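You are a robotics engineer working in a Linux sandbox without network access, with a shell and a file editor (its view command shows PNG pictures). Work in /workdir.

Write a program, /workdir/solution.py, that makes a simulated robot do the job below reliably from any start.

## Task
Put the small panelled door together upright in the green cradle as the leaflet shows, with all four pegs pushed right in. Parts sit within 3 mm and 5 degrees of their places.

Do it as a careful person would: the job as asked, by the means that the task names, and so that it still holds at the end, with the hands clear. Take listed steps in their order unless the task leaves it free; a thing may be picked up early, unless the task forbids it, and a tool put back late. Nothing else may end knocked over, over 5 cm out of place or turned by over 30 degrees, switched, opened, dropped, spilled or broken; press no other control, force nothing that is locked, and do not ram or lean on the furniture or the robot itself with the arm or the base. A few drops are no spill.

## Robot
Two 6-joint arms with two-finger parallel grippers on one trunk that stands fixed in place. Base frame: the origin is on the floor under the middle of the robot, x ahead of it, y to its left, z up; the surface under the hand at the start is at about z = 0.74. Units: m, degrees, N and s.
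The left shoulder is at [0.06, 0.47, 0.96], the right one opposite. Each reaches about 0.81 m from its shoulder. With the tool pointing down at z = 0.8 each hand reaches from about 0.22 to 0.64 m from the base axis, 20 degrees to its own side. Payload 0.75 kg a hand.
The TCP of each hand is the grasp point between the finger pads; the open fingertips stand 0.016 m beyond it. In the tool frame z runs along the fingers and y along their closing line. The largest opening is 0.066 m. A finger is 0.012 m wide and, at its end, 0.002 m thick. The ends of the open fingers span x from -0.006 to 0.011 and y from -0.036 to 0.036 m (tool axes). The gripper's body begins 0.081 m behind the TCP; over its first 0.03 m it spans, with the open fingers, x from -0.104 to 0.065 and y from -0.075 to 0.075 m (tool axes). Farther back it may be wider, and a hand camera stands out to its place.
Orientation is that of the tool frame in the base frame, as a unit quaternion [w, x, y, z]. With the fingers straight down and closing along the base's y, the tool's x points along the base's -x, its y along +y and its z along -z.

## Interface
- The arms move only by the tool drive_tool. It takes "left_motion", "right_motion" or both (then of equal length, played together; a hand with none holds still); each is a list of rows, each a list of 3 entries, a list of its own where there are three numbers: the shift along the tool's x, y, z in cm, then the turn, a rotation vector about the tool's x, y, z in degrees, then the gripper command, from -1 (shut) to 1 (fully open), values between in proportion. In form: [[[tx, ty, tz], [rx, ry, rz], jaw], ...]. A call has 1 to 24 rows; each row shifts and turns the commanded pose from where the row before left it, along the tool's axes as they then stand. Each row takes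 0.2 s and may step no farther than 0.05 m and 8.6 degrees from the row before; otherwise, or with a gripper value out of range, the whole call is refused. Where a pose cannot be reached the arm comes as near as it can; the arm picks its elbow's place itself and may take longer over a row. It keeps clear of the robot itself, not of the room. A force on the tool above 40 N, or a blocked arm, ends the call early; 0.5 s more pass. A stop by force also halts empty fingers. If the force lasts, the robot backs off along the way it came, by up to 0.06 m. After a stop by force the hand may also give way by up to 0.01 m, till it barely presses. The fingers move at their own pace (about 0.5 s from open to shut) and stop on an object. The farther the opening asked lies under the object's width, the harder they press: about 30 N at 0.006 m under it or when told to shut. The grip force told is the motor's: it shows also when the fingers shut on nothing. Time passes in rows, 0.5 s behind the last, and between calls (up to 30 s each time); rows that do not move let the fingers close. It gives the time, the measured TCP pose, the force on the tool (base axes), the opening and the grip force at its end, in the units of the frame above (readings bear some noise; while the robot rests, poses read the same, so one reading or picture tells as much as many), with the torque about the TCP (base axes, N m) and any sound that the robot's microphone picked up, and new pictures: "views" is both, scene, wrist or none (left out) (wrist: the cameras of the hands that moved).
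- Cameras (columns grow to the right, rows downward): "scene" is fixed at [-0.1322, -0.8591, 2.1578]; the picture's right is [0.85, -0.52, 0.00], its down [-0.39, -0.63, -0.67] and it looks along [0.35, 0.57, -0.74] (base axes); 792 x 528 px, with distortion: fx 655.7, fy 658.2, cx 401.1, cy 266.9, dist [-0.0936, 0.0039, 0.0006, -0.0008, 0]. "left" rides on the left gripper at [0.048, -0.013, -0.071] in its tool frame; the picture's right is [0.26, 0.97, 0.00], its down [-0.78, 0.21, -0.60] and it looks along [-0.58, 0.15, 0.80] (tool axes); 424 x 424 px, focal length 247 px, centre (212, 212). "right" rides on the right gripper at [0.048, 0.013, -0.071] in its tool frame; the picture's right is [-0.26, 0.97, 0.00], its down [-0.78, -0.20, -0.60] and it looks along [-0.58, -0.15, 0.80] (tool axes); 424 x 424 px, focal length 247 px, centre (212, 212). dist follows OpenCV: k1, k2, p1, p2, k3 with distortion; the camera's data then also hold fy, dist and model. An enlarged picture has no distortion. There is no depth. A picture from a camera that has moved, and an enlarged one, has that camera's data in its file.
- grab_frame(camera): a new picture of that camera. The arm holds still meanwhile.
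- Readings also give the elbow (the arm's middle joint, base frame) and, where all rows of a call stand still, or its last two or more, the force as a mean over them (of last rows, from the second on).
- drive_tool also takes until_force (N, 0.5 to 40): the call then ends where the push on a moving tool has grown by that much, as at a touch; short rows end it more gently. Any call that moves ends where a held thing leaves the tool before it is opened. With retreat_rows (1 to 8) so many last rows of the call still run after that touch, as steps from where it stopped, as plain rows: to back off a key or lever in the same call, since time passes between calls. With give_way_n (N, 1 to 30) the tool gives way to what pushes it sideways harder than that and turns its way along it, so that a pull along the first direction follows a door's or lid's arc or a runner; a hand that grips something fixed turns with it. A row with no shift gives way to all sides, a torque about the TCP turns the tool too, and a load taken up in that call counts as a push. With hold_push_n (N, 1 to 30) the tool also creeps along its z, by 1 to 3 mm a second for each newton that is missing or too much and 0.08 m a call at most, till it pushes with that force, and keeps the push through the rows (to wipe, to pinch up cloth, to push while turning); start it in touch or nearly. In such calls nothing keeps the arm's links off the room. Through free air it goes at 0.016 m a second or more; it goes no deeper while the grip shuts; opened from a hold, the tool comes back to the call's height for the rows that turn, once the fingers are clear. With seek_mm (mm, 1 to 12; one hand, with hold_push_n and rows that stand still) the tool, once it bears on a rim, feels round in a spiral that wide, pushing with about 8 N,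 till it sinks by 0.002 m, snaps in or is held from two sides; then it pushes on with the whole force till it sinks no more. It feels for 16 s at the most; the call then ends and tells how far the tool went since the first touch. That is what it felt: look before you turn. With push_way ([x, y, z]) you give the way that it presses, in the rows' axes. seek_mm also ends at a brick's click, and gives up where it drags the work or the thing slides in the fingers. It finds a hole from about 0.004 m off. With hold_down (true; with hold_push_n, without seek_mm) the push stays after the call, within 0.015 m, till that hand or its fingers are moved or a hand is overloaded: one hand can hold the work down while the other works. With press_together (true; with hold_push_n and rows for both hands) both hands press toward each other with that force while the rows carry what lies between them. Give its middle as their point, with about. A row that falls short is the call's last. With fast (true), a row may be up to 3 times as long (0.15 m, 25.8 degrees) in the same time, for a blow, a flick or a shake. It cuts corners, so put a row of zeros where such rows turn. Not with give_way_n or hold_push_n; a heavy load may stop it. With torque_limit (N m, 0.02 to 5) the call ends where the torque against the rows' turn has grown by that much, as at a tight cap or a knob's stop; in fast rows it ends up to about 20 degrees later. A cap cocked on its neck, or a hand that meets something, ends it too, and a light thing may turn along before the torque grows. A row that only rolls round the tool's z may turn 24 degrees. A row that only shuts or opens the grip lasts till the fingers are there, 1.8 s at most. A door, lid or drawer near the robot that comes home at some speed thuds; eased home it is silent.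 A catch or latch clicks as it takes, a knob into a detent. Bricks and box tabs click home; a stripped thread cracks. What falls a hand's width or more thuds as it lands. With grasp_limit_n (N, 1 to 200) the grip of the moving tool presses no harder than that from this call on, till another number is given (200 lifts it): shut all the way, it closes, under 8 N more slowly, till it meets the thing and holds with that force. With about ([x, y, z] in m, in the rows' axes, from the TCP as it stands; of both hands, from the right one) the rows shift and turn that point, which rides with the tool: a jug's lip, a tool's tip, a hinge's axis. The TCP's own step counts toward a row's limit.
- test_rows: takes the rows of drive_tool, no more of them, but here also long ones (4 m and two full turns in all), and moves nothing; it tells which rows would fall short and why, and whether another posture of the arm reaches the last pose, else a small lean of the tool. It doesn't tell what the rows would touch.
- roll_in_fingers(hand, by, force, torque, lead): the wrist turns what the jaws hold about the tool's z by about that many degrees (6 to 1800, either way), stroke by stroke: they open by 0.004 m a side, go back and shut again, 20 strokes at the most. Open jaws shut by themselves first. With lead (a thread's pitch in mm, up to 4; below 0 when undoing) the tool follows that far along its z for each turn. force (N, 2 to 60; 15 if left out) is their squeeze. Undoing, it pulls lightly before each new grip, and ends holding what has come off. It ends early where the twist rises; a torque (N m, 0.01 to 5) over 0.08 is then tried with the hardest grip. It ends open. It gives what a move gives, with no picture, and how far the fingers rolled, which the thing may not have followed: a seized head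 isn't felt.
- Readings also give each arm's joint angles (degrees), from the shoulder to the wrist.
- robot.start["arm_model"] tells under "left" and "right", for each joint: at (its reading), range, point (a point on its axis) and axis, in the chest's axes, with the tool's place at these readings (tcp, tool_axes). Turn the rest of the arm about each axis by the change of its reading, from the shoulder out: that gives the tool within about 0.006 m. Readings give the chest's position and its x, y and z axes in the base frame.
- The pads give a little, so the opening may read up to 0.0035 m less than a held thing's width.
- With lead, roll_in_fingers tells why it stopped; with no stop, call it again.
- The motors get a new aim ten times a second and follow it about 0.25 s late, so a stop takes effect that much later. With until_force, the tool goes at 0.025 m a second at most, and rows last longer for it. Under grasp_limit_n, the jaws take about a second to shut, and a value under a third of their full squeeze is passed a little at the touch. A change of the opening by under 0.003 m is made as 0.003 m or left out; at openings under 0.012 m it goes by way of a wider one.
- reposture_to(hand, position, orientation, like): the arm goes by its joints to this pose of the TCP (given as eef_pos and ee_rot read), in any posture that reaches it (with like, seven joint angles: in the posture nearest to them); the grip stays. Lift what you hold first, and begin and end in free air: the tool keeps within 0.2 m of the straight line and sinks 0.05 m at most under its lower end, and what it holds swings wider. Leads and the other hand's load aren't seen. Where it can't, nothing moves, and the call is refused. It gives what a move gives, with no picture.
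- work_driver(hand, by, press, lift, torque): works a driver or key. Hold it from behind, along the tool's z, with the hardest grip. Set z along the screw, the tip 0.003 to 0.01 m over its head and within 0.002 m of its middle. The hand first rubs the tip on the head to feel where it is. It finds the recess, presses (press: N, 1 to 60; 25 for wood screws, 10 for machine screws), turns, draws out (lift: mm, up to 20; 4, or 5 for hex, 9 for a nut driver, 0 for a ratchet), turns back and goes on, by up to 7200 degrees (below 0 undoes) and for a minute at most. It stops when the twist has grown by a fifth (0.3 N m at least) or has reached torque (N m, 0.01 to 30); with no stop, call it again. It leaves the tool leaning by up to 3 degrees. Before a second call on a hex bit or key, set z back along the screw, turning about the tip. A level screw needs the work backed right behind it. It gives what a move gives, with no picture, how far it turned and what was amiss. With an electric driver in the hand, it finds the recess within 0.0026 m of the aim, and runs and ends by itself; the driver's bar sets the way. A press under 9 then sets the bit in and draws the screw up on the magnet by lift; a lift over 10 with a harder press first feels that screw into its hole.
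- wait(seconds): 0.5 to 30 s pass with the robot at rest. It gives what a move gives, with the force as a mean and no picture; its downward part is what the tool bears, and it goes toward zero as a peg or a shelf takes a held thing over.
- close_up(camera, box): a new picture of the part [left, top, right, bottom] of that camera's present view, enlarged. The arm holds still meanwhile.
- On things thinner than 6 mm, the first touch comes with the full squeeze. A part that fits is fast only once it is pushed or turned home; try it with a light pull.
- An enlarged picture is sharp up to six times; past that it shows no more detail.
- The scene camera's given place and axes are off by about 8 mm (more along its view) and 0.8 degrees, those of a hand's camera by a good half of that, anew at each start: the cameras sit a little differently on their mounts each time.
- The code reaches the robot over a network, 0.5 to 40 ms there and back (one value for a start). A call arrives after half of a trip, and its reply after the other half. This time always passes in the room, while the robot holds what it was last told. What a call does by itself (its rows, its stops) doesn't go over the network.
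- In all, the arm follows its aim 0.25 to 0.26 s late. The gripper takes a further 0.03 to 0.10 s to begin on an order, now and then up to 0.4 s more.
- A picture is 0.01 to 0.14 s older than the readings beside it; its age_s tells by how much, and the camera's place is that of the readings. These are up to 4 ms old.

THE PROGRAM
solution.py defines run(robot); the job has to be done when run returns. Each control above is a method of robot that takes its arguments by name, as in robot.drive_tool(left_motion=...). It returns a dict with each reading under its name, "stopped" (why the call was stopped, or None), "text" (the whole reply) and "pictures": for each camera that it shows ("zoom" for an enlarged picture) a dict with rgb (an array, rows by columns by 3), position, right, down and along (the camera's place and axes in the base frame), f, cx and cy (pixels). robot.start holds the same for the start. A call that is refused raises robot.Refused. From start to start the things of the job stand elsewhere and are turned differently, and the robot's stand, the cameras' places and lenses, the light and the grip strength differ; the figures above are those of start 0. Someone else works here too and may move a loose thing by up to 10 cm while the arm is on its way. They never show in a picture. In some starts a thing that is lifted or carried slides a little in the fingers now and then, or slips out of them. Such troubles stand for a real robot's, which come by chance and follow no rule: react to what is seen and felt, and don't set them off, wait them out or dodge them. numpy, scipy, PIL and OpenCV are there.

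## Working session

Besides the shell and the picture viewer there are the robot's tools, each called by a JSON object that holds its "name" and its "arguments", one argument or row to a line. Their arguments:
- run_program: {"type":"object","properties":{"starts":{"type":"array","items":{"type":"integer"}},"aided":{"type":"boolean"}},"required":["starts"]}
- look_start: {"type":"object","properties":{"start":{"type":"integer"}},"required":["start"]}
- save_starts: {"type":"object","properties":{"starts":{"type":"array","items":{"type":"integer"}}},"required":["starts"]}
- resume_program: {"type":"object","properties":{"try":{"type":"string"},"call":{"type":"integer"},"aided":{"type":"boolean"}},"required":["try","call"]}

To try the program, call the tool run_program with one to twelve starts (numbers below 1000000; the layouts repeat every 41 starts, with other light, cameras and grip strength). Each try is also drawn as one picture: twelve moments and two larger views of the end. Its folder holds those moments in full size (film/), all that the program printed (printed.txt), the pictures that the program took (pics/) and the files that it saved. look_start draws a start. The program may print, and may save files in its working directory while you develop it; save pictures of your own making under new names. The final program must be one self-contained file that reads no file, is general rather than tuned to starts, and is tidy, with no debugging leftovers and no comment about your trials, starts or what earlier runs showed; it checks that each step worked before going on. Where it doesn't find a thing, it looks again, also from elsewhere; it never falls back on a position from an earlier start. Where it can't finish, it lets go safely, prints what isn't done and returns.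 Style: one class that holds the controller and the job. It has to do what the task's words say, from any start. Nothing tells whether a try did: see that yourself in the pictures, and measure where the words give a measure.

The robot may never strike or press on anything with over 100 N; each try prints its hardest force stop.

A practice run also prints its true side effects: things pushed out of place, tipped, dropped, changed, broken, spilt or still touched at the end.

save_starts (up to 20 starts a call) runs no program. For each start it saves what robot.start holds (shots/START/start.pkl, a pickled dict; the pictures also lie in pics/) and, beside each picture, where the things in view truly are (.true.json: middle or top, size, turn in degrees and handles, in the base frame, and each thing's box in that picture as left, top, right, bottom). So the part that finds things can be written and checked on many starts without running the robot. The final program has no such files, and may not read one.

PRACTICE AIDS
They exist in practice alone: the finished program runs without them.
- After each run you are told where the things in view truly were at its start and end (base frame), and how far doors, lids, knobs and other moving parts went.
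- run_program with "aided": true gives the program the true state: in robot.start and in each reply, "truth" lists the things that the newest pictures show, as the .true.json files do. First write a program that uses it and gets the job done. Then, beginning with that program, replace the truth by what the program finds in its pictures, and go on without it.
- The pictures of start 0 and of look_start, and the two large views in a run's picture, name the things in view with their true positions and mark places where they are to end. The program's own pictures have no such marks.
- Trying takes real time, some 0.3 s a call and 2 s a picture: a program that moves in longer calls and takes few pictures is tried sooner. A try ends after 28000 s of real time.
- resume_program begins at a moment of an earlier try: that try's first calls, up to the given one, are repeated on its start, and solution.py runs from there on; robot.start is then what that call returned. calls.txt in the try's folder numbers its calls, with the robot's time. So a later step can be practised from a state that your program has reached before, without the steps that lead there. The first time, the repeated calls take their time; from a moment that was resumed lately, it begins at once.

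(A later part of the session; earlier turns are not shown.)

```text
truly, at the start (base frame, m): wide bottom rail middle [0.37, 0.02, 0.781], turned -90.0 degrees; narrow top rail middle [0.305, 0.02, 0.777], turned -90.0 degrees; oak stile middle [0.51, 0.37, 0.864], turned -90.0 degrees; oak stile middle [0.51, 0.295, 0.864], turned -90.0 degrees; oak muntin middle [0.51, 0.225, 0.832], turned -90.0 degrees; walnut panel middle [0.44, -0.205, 0.833], turned -90.0 degrees; maple panel middle [0.44, -0.295, 0.833], turned -90.0 degrees; maple panel middle [0.52, -0.205, 0.833], turned -90.0 degrees; walnut panel middle [0.52, -0.295, 0.833], turned -90.0 degrees; walnut peg middle [0.38, 0.355, 0.775], turned -90.0 degrees; walnut peg middle [0.38, 0.305, 0.775], turned -90.0 degrees; walnut peg middle [0.38, 0.255, 0.775], turned -90.0 degrees; walnut peg middle [0.38, 0.205, 0.775], turned -90.0 degrees; door cradle middle [0.47, 0.02, 0.797], turned -90.0 degrees; panelled door kit board middle [0.42, 0.02, 0.767], turned -90.0 degrees; panelled door leaflet middle [0.725, 0.095, 0.873], turned -86.0 degrees
truly, at the end (base frame, m): wide bottom rail middle [0.47, 0.02, 0.817], turned -90.0 degrees; narrow top rail middle [0.305, 0.021, 0.777], turned -90.0 degrees; oak stile middle [0.471, -0.087, 0.9], turned 90.0 degrees; oak stile middle [0.47, 0.127, 0.9], turned -90.0 degrees; oak muntin middle [0.51, 0.225, 0.832], turned -90.0 degrees; walnut panel middle [0.44, -0.205, 0.833], turned -90.0 degrees; maple panel middle [0.44, -0.295, 0.833], turned -90.0 degrees; maple panel middle [0.52, -0.205, 0.833], turned -90.0 degrees; walnut panel middle [0.52, -0.295, 0.833], turned -90.0 degrees; walnut peg middle [0.38, 0.255, 0.775], turned -90.0 degrees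; walnut peg middle [0.381, 0.205, 0.775], turned -57.0 degrees; panelled door kit board middle [0.42, 0.02, 0.767], turned -90.0 degrees; door cradle middle [0.47, 0.021, 0.797], turned -90.0 degrees; panelled door leaflet middle [0.725, 0.095, 0.873], turned -86.0 degrees; oak drawer pull middle [0.355, -0.69, 0.754], turned 87.0 degrees
95 n=1 dt=1.9 cam [-0.12  0.04 -0.26  0.02  0.04  0.03] weak {'peg13': 0.46} 
        focus 0.95 [-0.05 -0.25 -0.22 -0.1   0.01 -0.03] sd [0.13 0.24 0.1  0.2  0.12 0.1 ]
[166 t=391 r=522]     hover [-0.49  0.19  1.85  0.1   0.03 -0.07] F [ 0.8 -1.  -1.3] w 19.1
[167 t=393 r=525]     press [ 0.18  0.26 -4.05  0.14  0.03 -0.06] F [-1.2 -0.2  1.2] w 19.1
[168 t=395 r=527]     press [ 0.93  0.31 -2.32  0.08 -0.22  0.21] F [ 1.7 -0.5  1.7] w 19.1
[169 t=400 r=535]     press [ 0.02  1.01 -3.59 -0.04 -0.19  0.31] F [-0.3  0.   1.9] w 19.1
[171 t=404 r=541]     lowered [ 0.74  0.72  0.58  0.12 -0.22  0.1 ] F [ 0.1 -0.6 -0.8] w 19.1
[173 t=404 r=542] look right True q=0.92 n=1 dt=1.3 cam [-0.16 -0.05 -0.04 -0.01  0.06 -0.01] weak {'peg13': 0.38} 
        focus 0.9 [ 0.02 -0.22 -0.27 -0.08  0.   -0.05] sd [0.15 0.28 0.16 0.19 0.12 0.09]
[177 t=409 r=550] look left True q=0.88 n=1 dt=2.3 cam [-0.26 -0.05  0.18 -0.07  0.09  0.01] weak {} 
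        focus 0.81 [-0.11 -0.32 -0.01  0.1   0.06 -0.05] sd [0.21 0.33 0.07 0.26 0.11 0.51]
[179 t=409 r=552] look right True q=0.90 n=1 dt=1.2 cam [ 0.38 -0.13 -0.06 -0.01  0.04 -0.  ] weak {'peg13': 0.38} 
        focus 0.84 [ 0.1  -0.1   0.03 -0.11 -0.05 -0.17] sd [0.11 0.18 0.05 0.15 0.08 0.12]
[179 t=409 r=552] STEP 2 True 
[180 t=411 r=553] CHECKPOINT 2
[180 t=411 r=554] plan peg cost 3.9 lift 0.0 dt=1.3 [('left', np.int64(14), array([ 1.,  2., 24.]), array([ 0.23,  0.56, -0.79]))] None
[188 t=435 r=575] look left True q=0.79 n=3 dt=1.8 cam [ 0.13 -0.04 -0.09  0.02 -0.03 -0.17] weak {'bottom rail2': 0.12} 
        focus 0.61 [ 0.01 -0.06 -0.   -0.08  0.   -0.01] sd [0.16 0.17 0.07 0.35 0.35 0.5 ]
  !! 195 drive_tool stopped in row 1 (left hand): the force on the tool passed its limit at 40 N (the readings are from after the stop); the commanded pose is now the measured one ["left joints allow a turn about the tool's z of: [130.0, -210.0]", 'stops so far: 1, the hardest at 40 N', 'stopped in row 1 (left hand): the force on the tool passed its limit at 40 N (the readings are from after the stop); the commanded pose is now the measured one']
  .. 196 drive_tool ['stops so far: 1, the hardest at 40 N']
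  .. 197 drive_tool ['stops so far: 1, the hardest at 40 N']
[197 t=455 r=591] take left peg False support 0.6071428571428571 opening 24.400000000000002 False
[197 t=455 r=591] STEP 3 False 
  .. 198 wait ['stops so far: 1, the hardest at 40 N']
[198 t=456 r=592] CHECKPOINT fail
  .. 200 wait ['stops so far: 1, the hardest at 40 N']

start 16: the program ran to its end; ended at 1184 s after 546 calls; force stops 0; side effects: none; picture: runs/025_start16/film.png
truly, at the start (base frame, m): wide bottom rail middle [0.42, 0.02, 0.781], turned -90.0 degrees; narrow top rail middle [0.355, 0.02, 0.777], turned -90.0 degrees; oak stile middle [0.56, 0.37, 0.864], turned -90.0 degrees; oak stile middle [0.56, 0.295, 0.864], turned -90.0 degrees; oak muntin middle [0.56, 0.225, 0.832], turned -90.0 degrees; walnut panel middle [0.49, -0.205, 0.833], turned -90.0 degrees; maple panel middle [0.49, -0.295, 0.833], turned -90.0 degrees; maple panel middle [0.57, -0.205, 0.833], turned -90.0 degrees; walnut panel middle [0.57, -0.295, 0.833], turned -90.0 degrees; walnut peg middle [0.43, 0.355, 0.775], turned -90.0 degrees; walnut peg middle [0.43, 0.305, 0.775], turned -90.0 degrees; walnut peg middle [0.43, 0.255, 0.775], turned -90.0 degrees; walnut peg middle [0.43, 0.205, 0.775], turned -90.0 degrees; door cradle middle [0.52, 0.02, 0.797], turned -90.0 degrees; panelled door kit board middle [0.47, 0.02, 0.767], turned -90.0 degrees
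truly, at the end (base frame, m): wide bottom rail middle [0.521, 0.021, 0.817], turned -90.0 degrees; narrow top rail middle [0.354, 0.021, 0.777], turned -90.0 degrees; oak stile middle [0.521, -0.086, 0.9], turned 90.0 degrees; oak stile middle [0.521, 0.128, 0.9], turned -90.0 degrees; oak muntin middle [0.521, 0.021, 0.904], turned -90.0 degrees; walnut panel middle [0.521, -0.055, 0.904], turned -90.0 degrees; maple panel middle [0.521, -0.008, 0.904], turned -90.0 degrees; maple panel middle [0.461, 0.149, 0.769], turned 170.0 degrees; walnut panel middle [0.521, 0.096, 0.904], turned -89.0 degrees; walnut peg middle [0.43, 0.355, 0.775], turned -90.0 degrees; walnut peg middle [0.43, 0.305, 0.775], turned -90.0 degrees; walnut peg middle [0.514, 0.128, 0.817], turned -107.0 degrees; door cradle middle [0.521, 0.021, 0.797], turned -90.0 degrees; panelled door kit board middle [0.47, 0.02, 0.767], turned -90.0 degrees; panelled door leaflet middle [0.788, 0.146, 0.873], turned -97.0 degrees
.16 -0.01  0.04 -0.03] weak {} 
        focus 0.8 [ 0.03 -0.33  0.    0.05  0.04 -0.07] sd [0.44 0.39 0.07 0.12 0.18 0.54]
[493 t=1064 r=1280] look left True q=0.91 n=1 dt=1.3 cam [-0.41 -0.14 -0.13  0.08  0.04 -0.01] weak {'stile4': 0.08} 
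        focus 1.0 [ 0.15  0.09 -0.    0.01 -0.07  0.15] sd [0.3  0.34 0.07 0.12 0.14 0.46]
[493 t=1064 r=1280] STEP 8 True 
[494 t=1066 r=1281] CHECKPOINT 8
[494 t=1066 r=1284] plan panel cost 13.5 lift 7.0 dt=2.8 [('right', np.float64(44.7), array([ 5.,  0., 73.]), array([ 0.92,  0.  , -0.38])), ('left', np.float64(44.7), array([ -3.,   0., 145.]), array([-0.79,  0.  , -0.61]))] [-212.38  -11.05  203.2     4.81   -5.82   92.4 ]
[499 t=1078 r=1292] look right True q=0.93 n=1 dt=0.8 cam [-0.21 -0.07 -0.31  0.03 -0.03  0.01] weak {} 
        focus 0.93 [-0.01  0.01 -0.    0.01  0.01 -0.  ] sd [0.21 0.16 0.08 0.09 0.13 0.21]
[503 t=1088 r=1300] take right panel True support 0.9344262295081968 opening 43.9 [ 0.05 -0.   -0.14 -0.   -0.08 -0.  ]
[511 t=1115 r=1330] look left True q=0.78 n=2 dt=1.9 cam [-0.38 -0.5  -0.51 -0.08 -0.12 -0.24] weak {} 
        focus 0.79 [-0.1   0.09 -0.11 -0.67  0.08  0.09] sd [1.33 0.74 0.78 0.37 0.7  0.72]
[519 t=1132 r=1349] take left panel True support 0.7903225806451613 opening 43.9 [-0.75 -0.   -0.12 -0.   -0.22 -0.  ]
[532 t=1164 r=1386] look left True q=0.74 n=2 dt=1.7 cam [-2.22  4.09 -6.23  0.78  0.11  1.66] weak {} 
        focus 0.78 [ 1.17 -0.79 -0.14 -0.32 -0.41 -0.11] sd [2.1  1.7  0.9  0.63 0.76 0.73]
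[534 t=1164 r=1388] look right True q=0.92 n=2 dt=2.4 cam [ 0.18 -0.21 -0.06  0.01 -0.04  0.  ] weak {} 
        focus 0.99 [14.38  0.25 -0.81 -0.04 -6.25 -0.28] sd [1.22 2.04 1.35 0.76 0.53 0.54]
  !! 539 drive_tool stopped in row 6 (left hand): the held thing left the tool; the commanded pose is now the measured one ["left joints allow a turn about the tool's z of: [210.0, -130.0]", 'heard: thud', 'stopped in row 6 (left hand): the held thing left the tool; the commanded pose is now the measured one']
[541 t=1180 r=1408] look left True q=0.59 n=3 dt=1.7 cam [-3.45 -1.9  -5.95  1.17 -1.53 -1.86] weak {'stile5': 0.51} 
        focus 0.64 [ 0.55  0.92 -0.64  0.38 -0.24  0.21] sd [0.84 1.09 0.83 0.46 0.37 0.35]
[543 t=1180 r=1410] look right True q=0.74 n=3 dt=2.6 cam [-0.07 -0.03  0.04 -0.   -0.03 -0.01] weak {'panel9': 0.2} 
        focus 0.2 [ 0.34  0.19 -0.15  0.07 -0.1   0.04] sd [0.61 1.04 0.77 0.45 0.33 0.33]
[543 t=1180 r=1410] STEP 9 False 
[544 t=1183 r=1412] CHECKPOINT fail
```

```bash
cd /workdir/dev; python3 scan.py ../runs/025_start* | grep -v "cam?"
```

```text
== ../runs/025_start11
  step 0 t=191 True hp []
  step 1 t=323 True hppp []
    [184 t=438 r=585] STEP 2 False
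  step 2 t=438 False hpppssshpssshpsss []
== ../runs/025_start12
  step 0 t=206 True hp []
  step 1 t=334 True hppp []
    [140 t=347 r=482] take left stile False support 0.49514563106796117 opening 65.9 False
    [140 t=347 r=482] STEP 2 False
  step 2 t=347 False  []
== ../runs/025_start13
  step 0 t=212 True hpp []
  step 1 t=329 True hppp []
  step 2 t=404 True hppp []
    [213 t=500 r=620] look left True q=0.88 n=1 dt=2.1 cam [-0.22 -0.42 -0.43 -0.05 -0.03  0.13] weak {'panel8': 0.45} | focus 0.74 [ 1.37 -0.99  0.58 -0.05 -4.71  0.18] sd [0.32 0.38 0.2  0.32 0.34 0.
  step 3 t=500 True hpp []
    [254 t=584 r=721] look right True q=0.81 n=4 dt=3.2 cam [-0.45  0.6  -0.14  0.08  0.02 -0.03] weak {} | focus 0.73 [-0.78  0.76  1.84 -0.04 -4.24  0.09] sd [0.36 0.55 0.28 0.4  0.35 0.
  step 4 t=584 True hpp []
  step 5 t=673 True hp []
  step 6 t=774 True hps []
  step 7 t=930 True hps []
  step 8 t=1049 True hphphpps []
  step 9 t=1196 True hphphp []
  step 10 t=1309 True hphpphphps []
    [629 t=1324 r=1526] take left peg False support 0.4827586206896552 opening 65.9 False
    [629 t=1324 r=1526] STEP 11 False
  step 11 t=1324 False  []
== ../runs/025_start14
      !! 55 drive_tool stopped in row 5 (left hand): the held thing left the tool; the commanded pose is now the measured one ["left joints allow a turn about the tool's z of: [130.0, -210.0]", 'stopped in row 5 (left hand): the held 
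    [55 t=160 r=216] MOVE FAILED left (array([-43.54,  46.33,  49.68, -10.53,  73.97,  47.99]),) [-53.57  33.26  75.35 -10.44  61.03  41.18]
    [55 t=160 r=216] STEP 0 False
  step 0 t=160 False  []
== ../runs/025_start15
  step 0 t=214 True hp []
  step 1 t=334 True hppp []
  step 2 t=409 True hppp []
      !! 195 drive_tool stopped in row 1 (left hand): the force on the tool passed its limit at 40 N (the readings are from after the stop); the commanded pose is now the measured one ["left joints allow a turn about the tool's z of: 
      .. 196 drive_tool ['stops so far: 1, the hardest at 40 N']
      .. 197 drive_tool ['stops so far: 1, the hardest at 40 N']
    [197 t=455 r=591] take left peg False support 0.6071428571428571 opening 24.400000000000002 False
    [197 t=455 r=591] STEP 3 False
  step 3 t=455 False  []
      .. 198 wait ['stops so far: 1, the hardest at 40 N']
      .. 200 wait ['stops so far: 1, the hardest at 40 N']
== ../runs/025_start16
  step 0 t=195 True hp []
  step 1 t=362 True hppssspssshp []
  step 2 t=432 True hppp []
  step 3 t=512 True hpp []
  step 4 t=594 True hppsp []
  step 5 t=676 True hp []
  step 6 t=784 True hps []
  step 7 t=931 True hps []
  step 8 t=1064 True hphphpphphp []
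    [534 t=1164 r=1388] look right True q=0.92 n=2 dt=2.4 cam [ 0.18 -0.21 -0.06  0.01 -0.04  0.  ] weak {} | focus 0.99 [14.38  0.25 -0.81 -0.04 -6.25 -0.28] sd [1.22 2.04 1.35 0.76 0.53 0.
      !! 539 drive_tool stopped in row 6 (left hand): the held thing left the tool; the commanded pose is now the measured one ["left joints allow a turn about the tool's z of: [210.0, -130.0]", 'heard: thud', 'stopped in row 6 (left 
    [543 t=1180 r=1410] STEP 9 False
  step 9 t=1180 False  []
== ../runs/025_start2
  step 0 t=204 True hpp []
  step 1 t=329 True hppp []
  step 2 t=400 True hppp []
    [212 t=485 r=603] look left True q=0.86 n=1 dt=1.5 cam [-0.26  0.03 -0.55 -0.06 -0.05  0.04] weak {} | focus 0.78 [ 0.36 -0.54  1.11 -0.01 -4.81  0.43] sd [0.31 0.39 0.19 0.32 0.33 0.
  step 3 t=485 True hpp []
  step 4 t=561 True hpp []
  step 5 t=652 True hp []
  step 6 t=748 True hps []
  step 7 t=899 True hps []
  step 8 t=998 True hpphphp []
    [487 t=1053 r=1177] look left True q=0.82 n=3 dt=2.1 cam [-0.11 -0.07 -0.04  0.05 -0.    0.03] weak {} | focus 0.82 [-0.25  0.4   3.22 -0.86 -0.22  0.21] sd [4.08 0.84 0.63 0.4  2.02 1.
  step 9 t=1146 True hphphp []
    [615 t=1250 r=1453] look left True q=0.83 n=3 dt=2.3 cam [ 0.07  0.11  0.2   0.05 -0.03  0.02] weak {} | focus 0.78 [ 0.59  0.12  4.54  2.38 -0.79 -0.34] sd [0.3  2.22 0.61 0.69 0.19 0.
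    [617 t=1250 r=1456] look right True q=0.86 n=3 dt=3.1 cam [ 0.34 -0.18  0.42 -0.02 -0.13  0.13] weak {} | focus 0.92 [-1.11  0.23 -4.4  -2.19  0.79  0.65] sd [0.25 0.52 0.27 0.1  0.18 0.
  step 10 t=1250 True hphphphp []
  step 11 t=1322 True hpp []
  step 12 t=1394 True hpp []
== ../runs/025_start3
  step 0 t=195 True hpp []
  step 1 t=315 True hppp []
    [180 t=444 r=605] STEP 2 False
  step 2 t=444 False hpppssshpssshpsss []
== ../runs/025_start6
  step 0 t=202 True hp []
  step 1 t=337 True hppp []
  step 2 t=408 True hppp []
    [219 t=498 r=606] look right True q=0.88 n=2 dt=1.9 cam [ 0.18  0.02  0.    0.03 -0.06 -0.05] weak {} | focus 0.81 [ 1.88 -0.17  0.75 -0.01 -4.24 -0.18] sd [0.37 0.43 0.1  0.31 0.33 0.
  step 3 t=498 True hpp []
    [267 t=601 r=730] look right True q=0.87 n=2 dt=2.3 cam [-0.3  -0.33  0.14 -0.01  0.02 -0.04] weak {} | focus 0.81 [ 0.81 -0.05  1.3   0.11 -4.25 -2.5 ] sd [0.34 0.47 0.25 0.36 0.32 0.
  step 4 t=601 True hpssshpp []
    [289 t=666 r=792] look right True q=0.92 n=2 dt=2.3 cam [-0.03  0.08 -0.07  0.03 -0.03 -0.03] weak {} | focus 0.92 [ 2.66  1.8  -8.17  1.15 -5.31  0.39] sd [0.28 0.4  0.25 0.24 0.19 0.
  step 5 t=689 True hp []
  step 6 t=786 True hps []
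  step 7 t=930 True hps []
      !! 435 drive_tool stopped in row 10 (right hand): the held thing left the tool; the commanded pose is now the measured one ["right joints allow a turn about the tool's z of: [210.0, -130.0]", 'stopped in row 10 (right hand): the
    [449 t=997 r=1103] look right False q=0.29 n=3 dt=1.7 cam [-0.14 -0.12 -0.12  0.01 -0.01 -0.  ] weak {}
    [451 t=997 r=1106] look left True q=0.81 n=2 dt=2.6 cam [-0.14  0.18 -0.22 -0.01  0.06 -0.01] weak {'panel8': 0.19} | focus 0.19 [-6.77 -1.57 -0.2  -0.5   2.11 -0.15] sd [0.71 1.26 0.69 0.49 0.41 0.
    [451 t=997 r=1106] STEP 8 False
  step 8 t=997 False  []
== ../runs/025_start7
  step 0 t=194 True hpp []
  step 1 t=317 True hppp []
  step 2 t=388 True hppp []
  step 3 t=478 True hpp []
  step 4 t=549 True hpp []
    [283 t=632 r=746] STEP 5 False
  step 5 t=632 False hp []
== ../runs/025_start8
  step 0 t=210 True hpp []
  step 1 t=339 True hpppp []
  step 2 t=414 True hppp []
  step 3 t=489 True hpp []
  step 4 t=553 True hpp []
  step 5 t=636 True hp []
  step 6 t=731 True hps []
  step 7 t=894 True hps []
    [433 t=1005 r=1174] look left True q=0.86 n=1 dt=1.5 cam [ 0.19 -0.22  0.31 -0.07  0.07  0.03] weak {} | focus 0.94 [-0.13 -3.06  0.07 -1.06  0.04  0.08] sd [0.27 0.34 0.59 0.21 0.14 0.
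  step 8 t=1060 True hphpphp []
    [491 t=1125 r=1319] look left True q=0.82 n=3 dt=2.0 cam [-0.1  -0.17  0.27  0.02 -0.07 -0.02] weak {} | focus 0.89 [ 2.68 -7.17  2.31 -3.56 -1.62  0.54] sd [3.71 0.91 0.82 0.39 1.59 1.
    [513 t=1174 r=1373] look right True q=0.89 n=3 dt=3.2 cam [ 0.09  0.01 -0.46 -0.02  0.01 -0.01] weak {'peg13': 0.55} | focus 0.96 [-7.65 -1.99  0.81 -0.65  3.49 -0.67] sd [1.32 1.85 1.05 0.75 0.76 0.
  step 9 t=1226 True hpphphp []
  step 10 t=1310 True hphphp []
    [643 t=1384 r=1663] look right True q=0.79 n=3 dt=2.9 cam [ 0.33 -0.07 -0.   -0.03 -0.05 -0.05] weak {} | focus 0.72 [-0.38  0.11  1.2  -0.12 -3.04  0.58] sd [0.32 0.47 0.29 0.34 0.34 0.
  step 11 t=1384 True hpp []
    [678 t=1456 r=1751] look right True q=0.85 n=2 dt=3.0 cam [-0.16  0.11 -0.04 -0.02 -0.01  0.03] weak {} | focus 0.72 [-2.18  1.22  2.19 -0.12 -6.85  1.46] sd [0.37 0.47 0.29 0.36 0.33 0.
  step 12 t=1456 True hpp []
== ../runs/025_start9
    [7 t=20 r=39] look left False q=0.44 n=2 dt=7.4 cam [24.26  1.45  2.7  -1.78 -1.89  6.68] weak {}
  step 0 t=187 True hp []
    [115 t=291 r=396] look left True q=0.93 n=3 dt=3.0 cam [ 0.   -0.12  0.02  0.01  0.01  0.03] weak {'panel8': 0.21} | focus 0.93 [ 1.02 -0.44 -4.97 -0.18 -0.53 -0.36] sd [0.14 0.33 0.19 0.3  0.12 0.
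  step 1 t=315 True hpppp []
  step 2 t=387 True hppp []
  step 3 t=473 True hpp []
  step 4 t=542 True hppsp []
  step 5 t=613 True hpp []
  step 6 t=713 True hps []
  step 7 t=872 True hps []
  step 8 t=993 True hphphphpps []
  step 9 t=1146 True hphphp []
  step 10 t=1249 True hphpphp []
  step 11 t=1324 True hpp []
    [672 t=1391 r=1641] look right True q=0.84 n=2 dt=2.8 cam [ 0.79 -0.29  0.14  0.    0.03 -0.06] weak {} | focus 0.67 [-0.76  0.46  1.37 -0.15 -3.18  1.55] sd [0.34 0.49 0.29 0.37 0.41 0.
  step 12 t=1391 True hpp []
```

```bash
cd /workdir/dev; ls; wc -l src/*.py; cat src/a_geo.py src/b_kit.py
```

```text
ba.pk
ba.py
base.py
cal.pk
cal1.py
cal1.txt
cal2.py
cal3.py
e1.py
e2.py
e3.py
e4.py
e5.py
e6.py
fb.py
go.sh
he.pk
kin.py
lib0.py
look.py
m1.txt
m2.txt
mk.sh
model0.py
mont.py
params.pk
scan.py
sol.py
src
stack.py
sub.py
t1.py
t2.py
t3.py
t_board.py
t_fit.py
t_fit2.py
t_mock.py
t_peg.py
t_plan.py
t_route.py
t_route2.py
t_slack.py
t_slack2.py
t_slack3.py
tail.py
vis0.py
x1.py
x2.py
x3.py
x4.py
x5.py
x6.py
x7.py
  211 src/a_geo.py
  118 src/b_kit.py
  115 src/c_vis.py
  320 src/d_ctl.py
  225 src/e_see.py
   34 src/f_start.py
  110 src/g_plan.py
  151 src/h_hand.py
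  185 src/i_job.py
 1469 total
"""Puts the panelled door together in its cradle.

Lengths are in mm, joint angles in degrees and twists in mm and radians. Unless a name says
otherwise, a pose is a 4 x 4 matrix in the frame of the kit's board: the origin lies on the board
under the middle of the cradle, x points away from the robot, y to its left and z up.
"""
import heapq
import itertools
from types import SimpleNamespace as Bag

import cv2
import numpy as np
from scipy.spatial.transform import Rotation

X, Y, Z = 0, 1, 2


# ---------------------------------------------------------------- poses

def pose_of(rotation, position):
    rotation, position = np.asarray(rotation, float), np.asarray(position, float)
    pose = np.zeros(np.broadcast_shapes(rotation.shape[:-2], position.shape[:-1]) + (4, 4))
    pose[..., :3, :3], pose[..., :3, 3], pose[..., 3, 3] = rotation, position, 1
    return pose


def shift(x=0.0, y=0.0, z=0.0):
    return pose_of(np.eye(3), np.stack(np.broadcast_arrays(x, y, z), -1))


def turn(axis, degrees):
    angle = np.radians(degrees)
    pose = np.tile(np.eye(4), np.shape(angle) + (1, 1))
    i, j = (axis + 1) % 3, (axis + 2) % 3
    pose[..., i, i] = pose[..., j, j] = np.cos(angle)
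    pose[..., j, i], pose[..., i, j] = np.sin(angle), -np.sin(angle)
    return pose


def inv(pose):
    back = np.swapaxes(pose[..., :3, :3], -1, -2)
    return pose_of(back, -(back @ pose[..., :3, 3:])[..., 0])


def apply(pose, points):
    """Moves points (..., 3); a stack of poses gives a stack of results."""
    points = np.asarray(points, float)
    moved = points.reshape(-1, 3) @ np.swapaxes(pose[..., :3, :3], -1, -2) + pose[..., None, :3, 3]
    return moved.reshape(pose.shape[:-2] + points.shape)


def motion(twist):
    twist = np.asarray(twist, float)
    rotation = Rotation.from_rotvec(twist[..., 3:].reshape(-1, 3)).as_matrix()
    return pose_of(rotation.reshape(twist.shape[:-1] + (3, 3)), twist[..., :3])


def twist_of(pose):
    vector = Rotation.from_matrix(pose[..., :3, :3].reshape(-1, 3, 3)).as_rotvec()
    return np.concatenate([pose[..., :3, 3], vector.reshape(pose.shape[:-2] + (3,))], -1)


def six(mm, degrees):
    """A twist from lengths and angles, each given as one number or as three."""
    return np.concatenate([np.broadcast_to(mm, 3), np.radians(np.broadcast_to(degrees, 3))])


def adjoint(pose):
    """Carries a twist from the frame of the pose to the frame in which the pose is given."""
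    rotation = pose[:3, :3]
    return np.block([[rotation, np.cross(pose[:3, 3], rotation.T).T], [np.zeros((3, 3)), rotation]])


def norm(vectors):
    return np.linalg.norm(vectors, axis=-1)


def unit(vectors):
    return vectors / (norm(vectors)[..., None] + 1e-12)


def grid(*axes):
    return np.array(list(itertools.product(*axes)), float).T


# ---------------------------------------------------------------- convex blocks of eight corners

def box(x0, x1, y0, y1, z0, z1):
    return grid((x0, x1), (y0, y1), (z0, z1)).T


def face_normals(blocks):
    a, b, c, d = np.array([[0, 1, 3, 2], [4, 5, 7, 6], [0, 1, 5, 4], [2, 3, 7, 6], [0, 2, 6, 4], [1, 3, 7, 5]]).T
    normals = unit(np.cross(blocks[:, c] - blocks[:, a], blocks[:, d] - blocks[:, b]))
    outward = (blocks[:, a] + blocks[:, c]) / 2 - blocks.mean(1, keepdims=True)
    return normals * np.sign((normals * outward).sum(-1, keepdims=True))


def separation(first, second, axes):
    """The distance between paired blocks along the best of their given axes; below 0 they overlap."""
    a, b = (np.ascontiguousarray((blocks @ axes.transpose(0, 2, 1)).transpose(1, 0, 2)) for blocks in (first, second))
    return np.maximum(a.min(0) - b.max(0), b.min(0) - a.max(0)).max(1)


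def clearance(moving, fixed, enough):
    """For each set of moving blocks (n, m, 8, 3), the gap to the fixed ones, between 0 and enough."""
    corners = np.ascontiguousarray(moving.transpose(2, 3, 0, 1))
    low, high = corners.min(0)[..., None], corners.max(0)[..., None]
    rough = np.maximum(low - fixed.max(1).T[:, None, None], fixed.min(1).T[:, None, None] - high).max(0)
    gaps = np.full(len(moving), float(enough))
    n, m, k = np.nonzero(rough < enough)
    order = np.argsort(rough[n, m, k])
    for some in np.array_split(order, len(order) // 1500 + 1):
        some = some[np.maximum(rough[n[some], m[some], k[some]], 0) < gaps[n[some]]]
        first, second = moving[n[some], m[some]], fixed[k[some]]
        gap = separation(first, second, np.concatenate([face_normals(first), face_normals(second)], 1))
        close = gap < gaps[n[some]]
        edges = [blocks[:, [1, 3, 5, 7, 2, 4]] - blocks[:, [0, 2, 4, 6, 0, 0]] for blocks in (first[close], second[close])]
        crossed = unit(np.cross(edges[0][:, :, None], edges[1][:, None, [0, 4, 5]]).reshape(-1, 18, 3) + 1e-6)
        gap[close] = np.maximum(gap[close], separation(first[close], second[close], crossed))
        np.minimum.at(gaps, n[some], np.maximum(gap, 0))
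    return gaps


def hidden(eye, points, blocks, grown=-0.03):
    """Tells for each point whether a block stands between it and the eye."""
    result = np.zeros(len(points), bool)
    rays = (points - eye).astype(np.float32)
    centres = blocks.mean(1) - eye
    radii = norm(blocks - blocks.mean(1, keepdims=True)).max(1) + abs(grown)
    along = unit(rays) @ centres.T
    ray, block = np.nonzero((norm(centres) ** 2 - along ** 2 < radii ** 2) & (along > -radii))
    normals = face_normals(blocks)
    room = ((blocks - eye) @ normals.transpose(0, 2, 1)).max(1) + grown
    slope = np.einsum('nfi,ni->nf', normals[block], rays[ray]) + 1e-9
    reach = room[block] / slope
    enter = np.where(slope < 0, reach, 0).max(1, initial=0)
    leave = np.where(slope > 0, reach, 1).min(1, initial=1)
    result[ray[enter < leave]] = True
    return result


# ---------------------------------------------------------------- the arms

UPPER_ARM, FOREARM, HAND, CRANK = 305.9, 300.0, 199.7, 11.31
JOINT_LOW = np.array([-120, -70, CRANK + 13, -168, 12, -170])
JOINT_HIGH = np.array([120, 67, 150, 168, 116, 170])
JOINT_LEVER = np.array([11.0, 11.0, 8.0, 4.0, 4.0, 2.5])
FULL_OPENING = 66.0
FINGERTIP = np.array([2.5, 0.0, 16.0])


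def links(q):
    """The frames after each of the six joints, from the shoulder; the last one is the tool's."""
    q = np.moveaxis(np.asarray(q, float), -1, 0)
    steps = [turn(Z, q[0]), turn(Y, q[1] + CRANK), shift(z=UPPER_ARM) @ turn(Y, q[2] - CRANK),
             shift(z=FOREARM) @ turn(Z, q[3]), turn(Y, q[4]), turn(Z, q[5]) @ shift(z=HAND)]
    return np.stack(list(itertools.accumulate(steps, np.matmul)), -3)


def forward(q):
    return links(q)[..., 5, :, :]


def inverse(tool):
    """The joint angles for tool poses given from the shoulder; out of reach the elbow is straight."""
    wrist = tool[..., :3, 3] - HAND * tool[..., :3, 2]
    bend = np.arccos(np.clip((norm(wrist) ** 2 - UPPER_ARM ** 2 - FOREARM ** 2) / (2 * UPPER_ARM * FOREARM), -1, 1))
    lean = (np.arctan2(norm(wrist[..., :2]), wrist[..., 2])
            - np.arctan2(FOREARM * np.sin(bend), UPPER_ARM + FOREARM * np.cos(bend)))
    waist = np.arctan2(wrist[..., 1], wrist[..., 0])
    rest = inv(turn(Z, np.degrees(waist)) @ turn(Y, np.degrees(lean + bend))) @ tool
    q = [waist, lean, bend, np.arctan2(rest[..., 1, 2], rest[..., 0, 2]),
         np.arccos(np.clip(rest[..., 2, 2], -1, 1)), np.arctan2(rest[..., 2, 1], -rest[..., 2, 0])]
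    return np.degrees(np.stack(q, -1)) + [0, -CRANK, CRANK, 0, 0, 0]


def jacobian(q, point=None):
    """The twist of a point of the hand (by default the TCP) per degree of each joint."""
    frames = links(q)
    axes = np.stack([frames[..., joint, :3, axis] for joint, axis in enumerate((Z, Y, Y, Z, Y, Z))], -2)
    place = apply(frames[..., 5, :, :], np.zeros(3) if point is None else point)
    speeds = np.cross(axes, place[..., None, :] - frames[..., :3, 3])
    return np.radians(np.swapaxes(np.concatenate([speeds, axes], -1), -1, -2))


def gravity(q, load=0.0):
    """The torques in N m that the links' weights and a load in kg put on the joints."""
    hand = -9.81e-3 * np.degrees(0.65 * jacobian(q, [-10, 0, -100]) + load * jacobian(q))[..., Z, :]
    upper, fore = np.sin(np.radians(q[..., 1] + CRANK)), np.sin(np.radians(q[..., 1] + q[..., 2]))
    hand[..., 1] += 3.8 * upper + 1.32 * fore
    hand[..., 2] += 1.32 * fore
    return hand


def hand_blocks(side, opening):
    """The hand in its tool frame: the two fingers first, then the body and the camera."""
    finger = np.array([[-26, 3, -50], [-2.5, 0, 16.3], [-15, 30, -50], [-2.5, 2, 16.3],
                       [31, 3, -50], [7.5, 0, 16.3], [21, 30, -50], [7.5, 2, 16.3]]) + [0, opening / 2, 0]
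    root, lens = box(-26, 31, opening / 2 - 8, opening / 2 + 30, -72, -50), -13 * side
    return np.array([finger, finger * [1, -1, 1], root, root * [1, -1, 1],
                     box(-22, 22, -76, 76, -101, -70), box(-34, 34, -76, 76, -102, -88),
                     box(-31, 31, -31, 31, -228, -100), box(-106, -54, -24, 24, -145, -104),
                     box(-56, -28, -22, 22, -139, -118), box(36, 68, lens - 25, lens + 25, -112, -64)])


def camera_mount(side):
    axes = np.array([[0.256 * side, 0.9666, 0], [-0.776, 0.205 * side, -0.5965], [-0.5765, 0.1535 * side, 0.8026]])
    return pose_of(Rotation.from_matrix(axes.T).as_matrix(), [48, -13 * side, -71])


# ---------------------------------------------------------------- the kit

def ring(centre, axis, radius):
    angles = np.linspace(0, 2 * np.pi, 17)
    points = np.tile(np.array(centre, float), (17, 1))
    points[:, (axis + 1) % 3] += radius * np.cos(angles)
    points[:, (axis + 2) % 3] += radius * np.sin(angles)
    return np.stack([points[:-1], points[1:]], 1)


def joinery(boxes, cuts=(), holes=(), hull=None, doubt=0.06):
    """A shape made of boxes less cuts: its edges, its solid blocks and a simpler hull."""
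    boxes, cuts = (np.array(item, float).reshape(-1, 3, 2) for item in (boxes, cuts))
    ticks = [np.unique(np.concatenate([boxes, cuts])[:, axis]) for axis in range(3)]
    middles = np.stack(np.meshgrid(*[(t[1:] + t[:-1]) / 2 for t in ticks], indexing='ij'), -1)[..., None, :]
    in_box, in_cut = (((middles > b[:, :, 0]) & (middles < b[:, :, 1])).all(-1).any(-1) for b in (boxes, cuts))
    solid = in_box & ~in_cut
    edges = [edge for centre in holes for edge in ring(centre, X, HOLE_RADIUS)]
    for axis in range(3):
        i, j = (axis + 1) % 3, (axis + 2) % 3
        cells = np.pad(solid.transpose(i, j, axis), 1).astype(int)
        around = cells[1:, 1:] + cells[1:, :-1] + cells[:-1, 1:] + cells[:-1, :-1]
        for count in (1, 3):
            change = np.diff((around == count).astype(int), axis=2)
            for (a, b, start), (_, _, end) in zip(np.argwhere(change == 1), np.argwhere(change == -1)):
                edge = np.zeros((2, 3))
                edge[:, i], edge[:, j], edge[:, axis] = ticks[i][a], ticks[j][b], ticks[axis][[start, end]]
                edges.append(edge)
    blocks, uncovered = [], solid.copy()
    for low in np.argwhere(solid):
        if uncovered[tuple(low)]:
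            high = low + 1
            for axis in (Z, Y, X):
                while (high[axis] < solid.shape[axis]
                       and solid[tuple(map(slice, low, high + np.eye(3, dtype=int)[axis]))].all()):
                    high[axis] += 1
            uncovered[tuple(map(slice, low, high))] = False
            blocks.append(box(*[ticks[axis][end[axis]] for axis in range(3) for end in (low, high)]))
    return Bag(edges=np.array(edges), blocks=np.array(blocks), rods=(), doubt=doubt,
               hull=np.array([box(*item.ravel()) for item in (boxes if hull is None else np.array(hull))]))


def turned(rods, rings):
    """A shape turned about z: rods are (from, to, radius) and rings are (height, radius)."""
    cores = np.array([box(-0.9 * r, 0.9 * r, -0.37 * r, 0.37 * r, low, high) for low, high, r in rods])
    return Bag(edges=np.concatenate([ring((0, 0, z), Z, r) for z, r in rings]), rods=rods, doubt=0.1,
               blocks=apply(turn(Z, np.arange(0, 180, 45)), cores).reshape(-1, 8, 3),
               hull=np.array([box(-r, r, -r, r, low, high) for low, high, r in rods]))


def rail(height, groove):
    return joinery([(-10, 10, -88.6, 88.6, 0, height), (-3.45, 3.45, -125, 125, 0, height)],
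                   [(-3.85, 3.85, -98, 98, *groove)],
                   [(x, y, height / 2) for x in (-3.45, 3.45) for y in (-HOLE_Y, HOLE_Y)])


HOLE_Y, HOLE_RADIUS = 107.0, 4.85
SHAPES = {
    'board': joinery([(-210, 109.5, -389.5, 389.5, -18, 0), (17, 63, 177, 381, 0, 34.6), (-46, 66, -350, -190, 0, 24.5),
                      (-105.4, -75, 169.4, 351, 0, 15.8), (-49.7, -35.5, -102, 102, 0, 8),
                      (-25, 25, 145.5, 160, 0, 8), (-25, 25, -160, -145.5, 0, 8)], doubt=0.3),
    'cradle': joinery([(-35, 35, -145, 145, 0, 45), (10.45, 35, -145, 145, 0, 75)],
                      [(-10.45, 10.45, -125.5, 125.5, 36, 80)]),
    'bottom rail': rail(44, (35, 45)),
    'top rail': rail(36, (-1, 9)),
    'stile': joinery([(-10, 10, -17.9, 17.9, 0, 209.9)],
                     [(-3.85, 3.85, -20, 20, 173.5, 211), (-3.85, 3.85, -20, 20, -1, 44.5), (-3.85, 3.85, -20, -8.9, -1, 211)],
                     [(x, 0, z) for x in (-10, 10) for z in (22, 192)]),
    'muntin': joinery([(-10, -3.85, -15, 15, 8.4, 137.4), (3.85, 10, -15, 15, 8.4, 137.4), (-3.5, 3.5, -6, 6, 0, 145.8),
                       (-3.85, 3.85, -6, 6, 8.4, 137.4)], hull=[(-10, 10, -15, 15, 8.4, 137.4), (-3.5, 3.5, -6, 6, 0, 145.8)]),
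    'panel': joinery([(-3.2, 3.2, -22.35, 22.35, 0, 145.9)], doubt=0.15),
    'peg': turned([(2, 19, 4), (19, 30, 7)], [(0, 2.4), (19, 7), (30, 7), (31, 6)]),
}
KIT_PLACES = [('cradle', 0, 0), ('bottom rail', -100, 0), ('top rail', -165, 0), ('stile', 40, 350), ('stile', 40, 275),
              ('muntin', 40, 205), *[('panel', x, y) for x in (-30, 50) for y in (-225, -315)],
              *[('peg', -90, y) for y in (335, 285, 235, 185)]]
ROOM = np.array([box(-270, 600, -1500, 700, -200, -19), box(-900, 600, 625, 900, -200, 900),
                 box(185, 400, -260, 300, -19, 290), box(-270, 600, -1500, -560, -19, 50)])


WEIGHTS = {'bottom rail': 0.11, 'top rail': 0.09, 'stile': 0.075, 'muntin': 0.045, 'panel': 0.03, 'peg': 0.002}
PLAY = {'bottom rail': six((0.25, 0.3, 0.03), (0.02, 0.1, 0.08)), 'top rail': six((0.7, 0.7, 0.3), (0.1, 0.3, 0.3)),
        'stile': six((0.25, 0.3, 0.05), (0.25, 0.25, 0.4)), 'muntin': six((0.2, 0.4, 0.05), (0.15, 0.2, 0.5)),
        'panel': six((0.3, 0.5, 0.05), (0.15, 0.2, 0.5)), 'peg': six(0.5, (1, 1, 0))}
UPSET = {'bottom rail': six((1, 1, 3), (1, 1, 0.5)), 'top rail': six((2, 2, 4), (1.5, 1, 1)),
         'stile': six((0.5, 1, 2), (2, 1.2, 1)), 'muntin': six((0.5, 4, 1.5), (1.5, 2, 1)),
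         'panel': six((0.6, 5, 2), (2, 3, 1)), 'peg': six((0.7, 0.7, 5), (3, 3, 0))}
WRIST_FOCUS, WRIST_SIZE = 246.9, 424



def grips(kind, axis, width, xs, ys, zs):
    """Tool poses in a part's frame with the fingertips at given spots, closing along an axis, and their costs."""
    x, y, z, angle, flip = grid(xs, ys, zs, np.arange(0, 360, 7.5), (0, 180))
    across = (turn(Z, 90), np.eye(4), turn(X, 90))[axis]
    tools = shift(x, y, z) @ turn(axis, angle) @ across @ turn(Z, flip) @ shift(*-FINGERTIP)
    hull = SHAPES[kind].hull
    pad = grid(np.arange(-2, 8, 1.5), [width / 2 - 0.3], np.arange(15.5, 5, -1.5)).T
    pad = apply(tools, pad)[:, :, None]
    covered = ((pad > hull.min(1)) & (pad < hull.max(1))).all(-1).any(-1).sum(-1)
    usable = (covered >= 8) & (clearance(apply(tools, hand_blocks(0, width)[2:]), hull, 8) >= 8)
    return Bag(tools=tools[usable], width=width, costs=12 / covered[usable])


ALONG_RAIL = (-45, -30, -15, 0, 15, 30, 45)
GRIPS = {
    'bottom rail': [grips('bottom rail', X, 20, [0], ALONG_RAIL, (12, 24, 36, 39)),
                    grips('bottom rail', Z, 44, (-7, 7), (-30, 0, 30), [22])],
    'top rail': [grips('top rail', X, 20, [0], ALONG_RAIL, (9, 18, 27)),
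                 grips('top rail', Z, 36, (-7, 7), (-30, 0, 30), [18])],
    'stile': [grips('stile', X, 20, [0], (-8, 0, 8), range(55, 175, 20)),
              grips('stile', Y, 35.8, (-8, 8), [0], range(55, 175, 20))],
    'muntin': [grips('muntin', X, 20, [0], [0], range(45, 135, 20)),
               grips('muntin', Y, 30, (-8, 8), [0], range(45, 135, 20))],
    'panel': [grips('panel', X, 6.5, [0], (-10, 0, 10), (45, 65, 85, 105, 125, 138)),
              grips('panel', Y, 44.7, (-5, -3, 3, 5), [0], (45, 73, 100, 120, 132, 143, 145))],
    'peg': [grips('peg', Y, 14, (-2, 0, 2), [0], (22.5, 24.5))],
}
```

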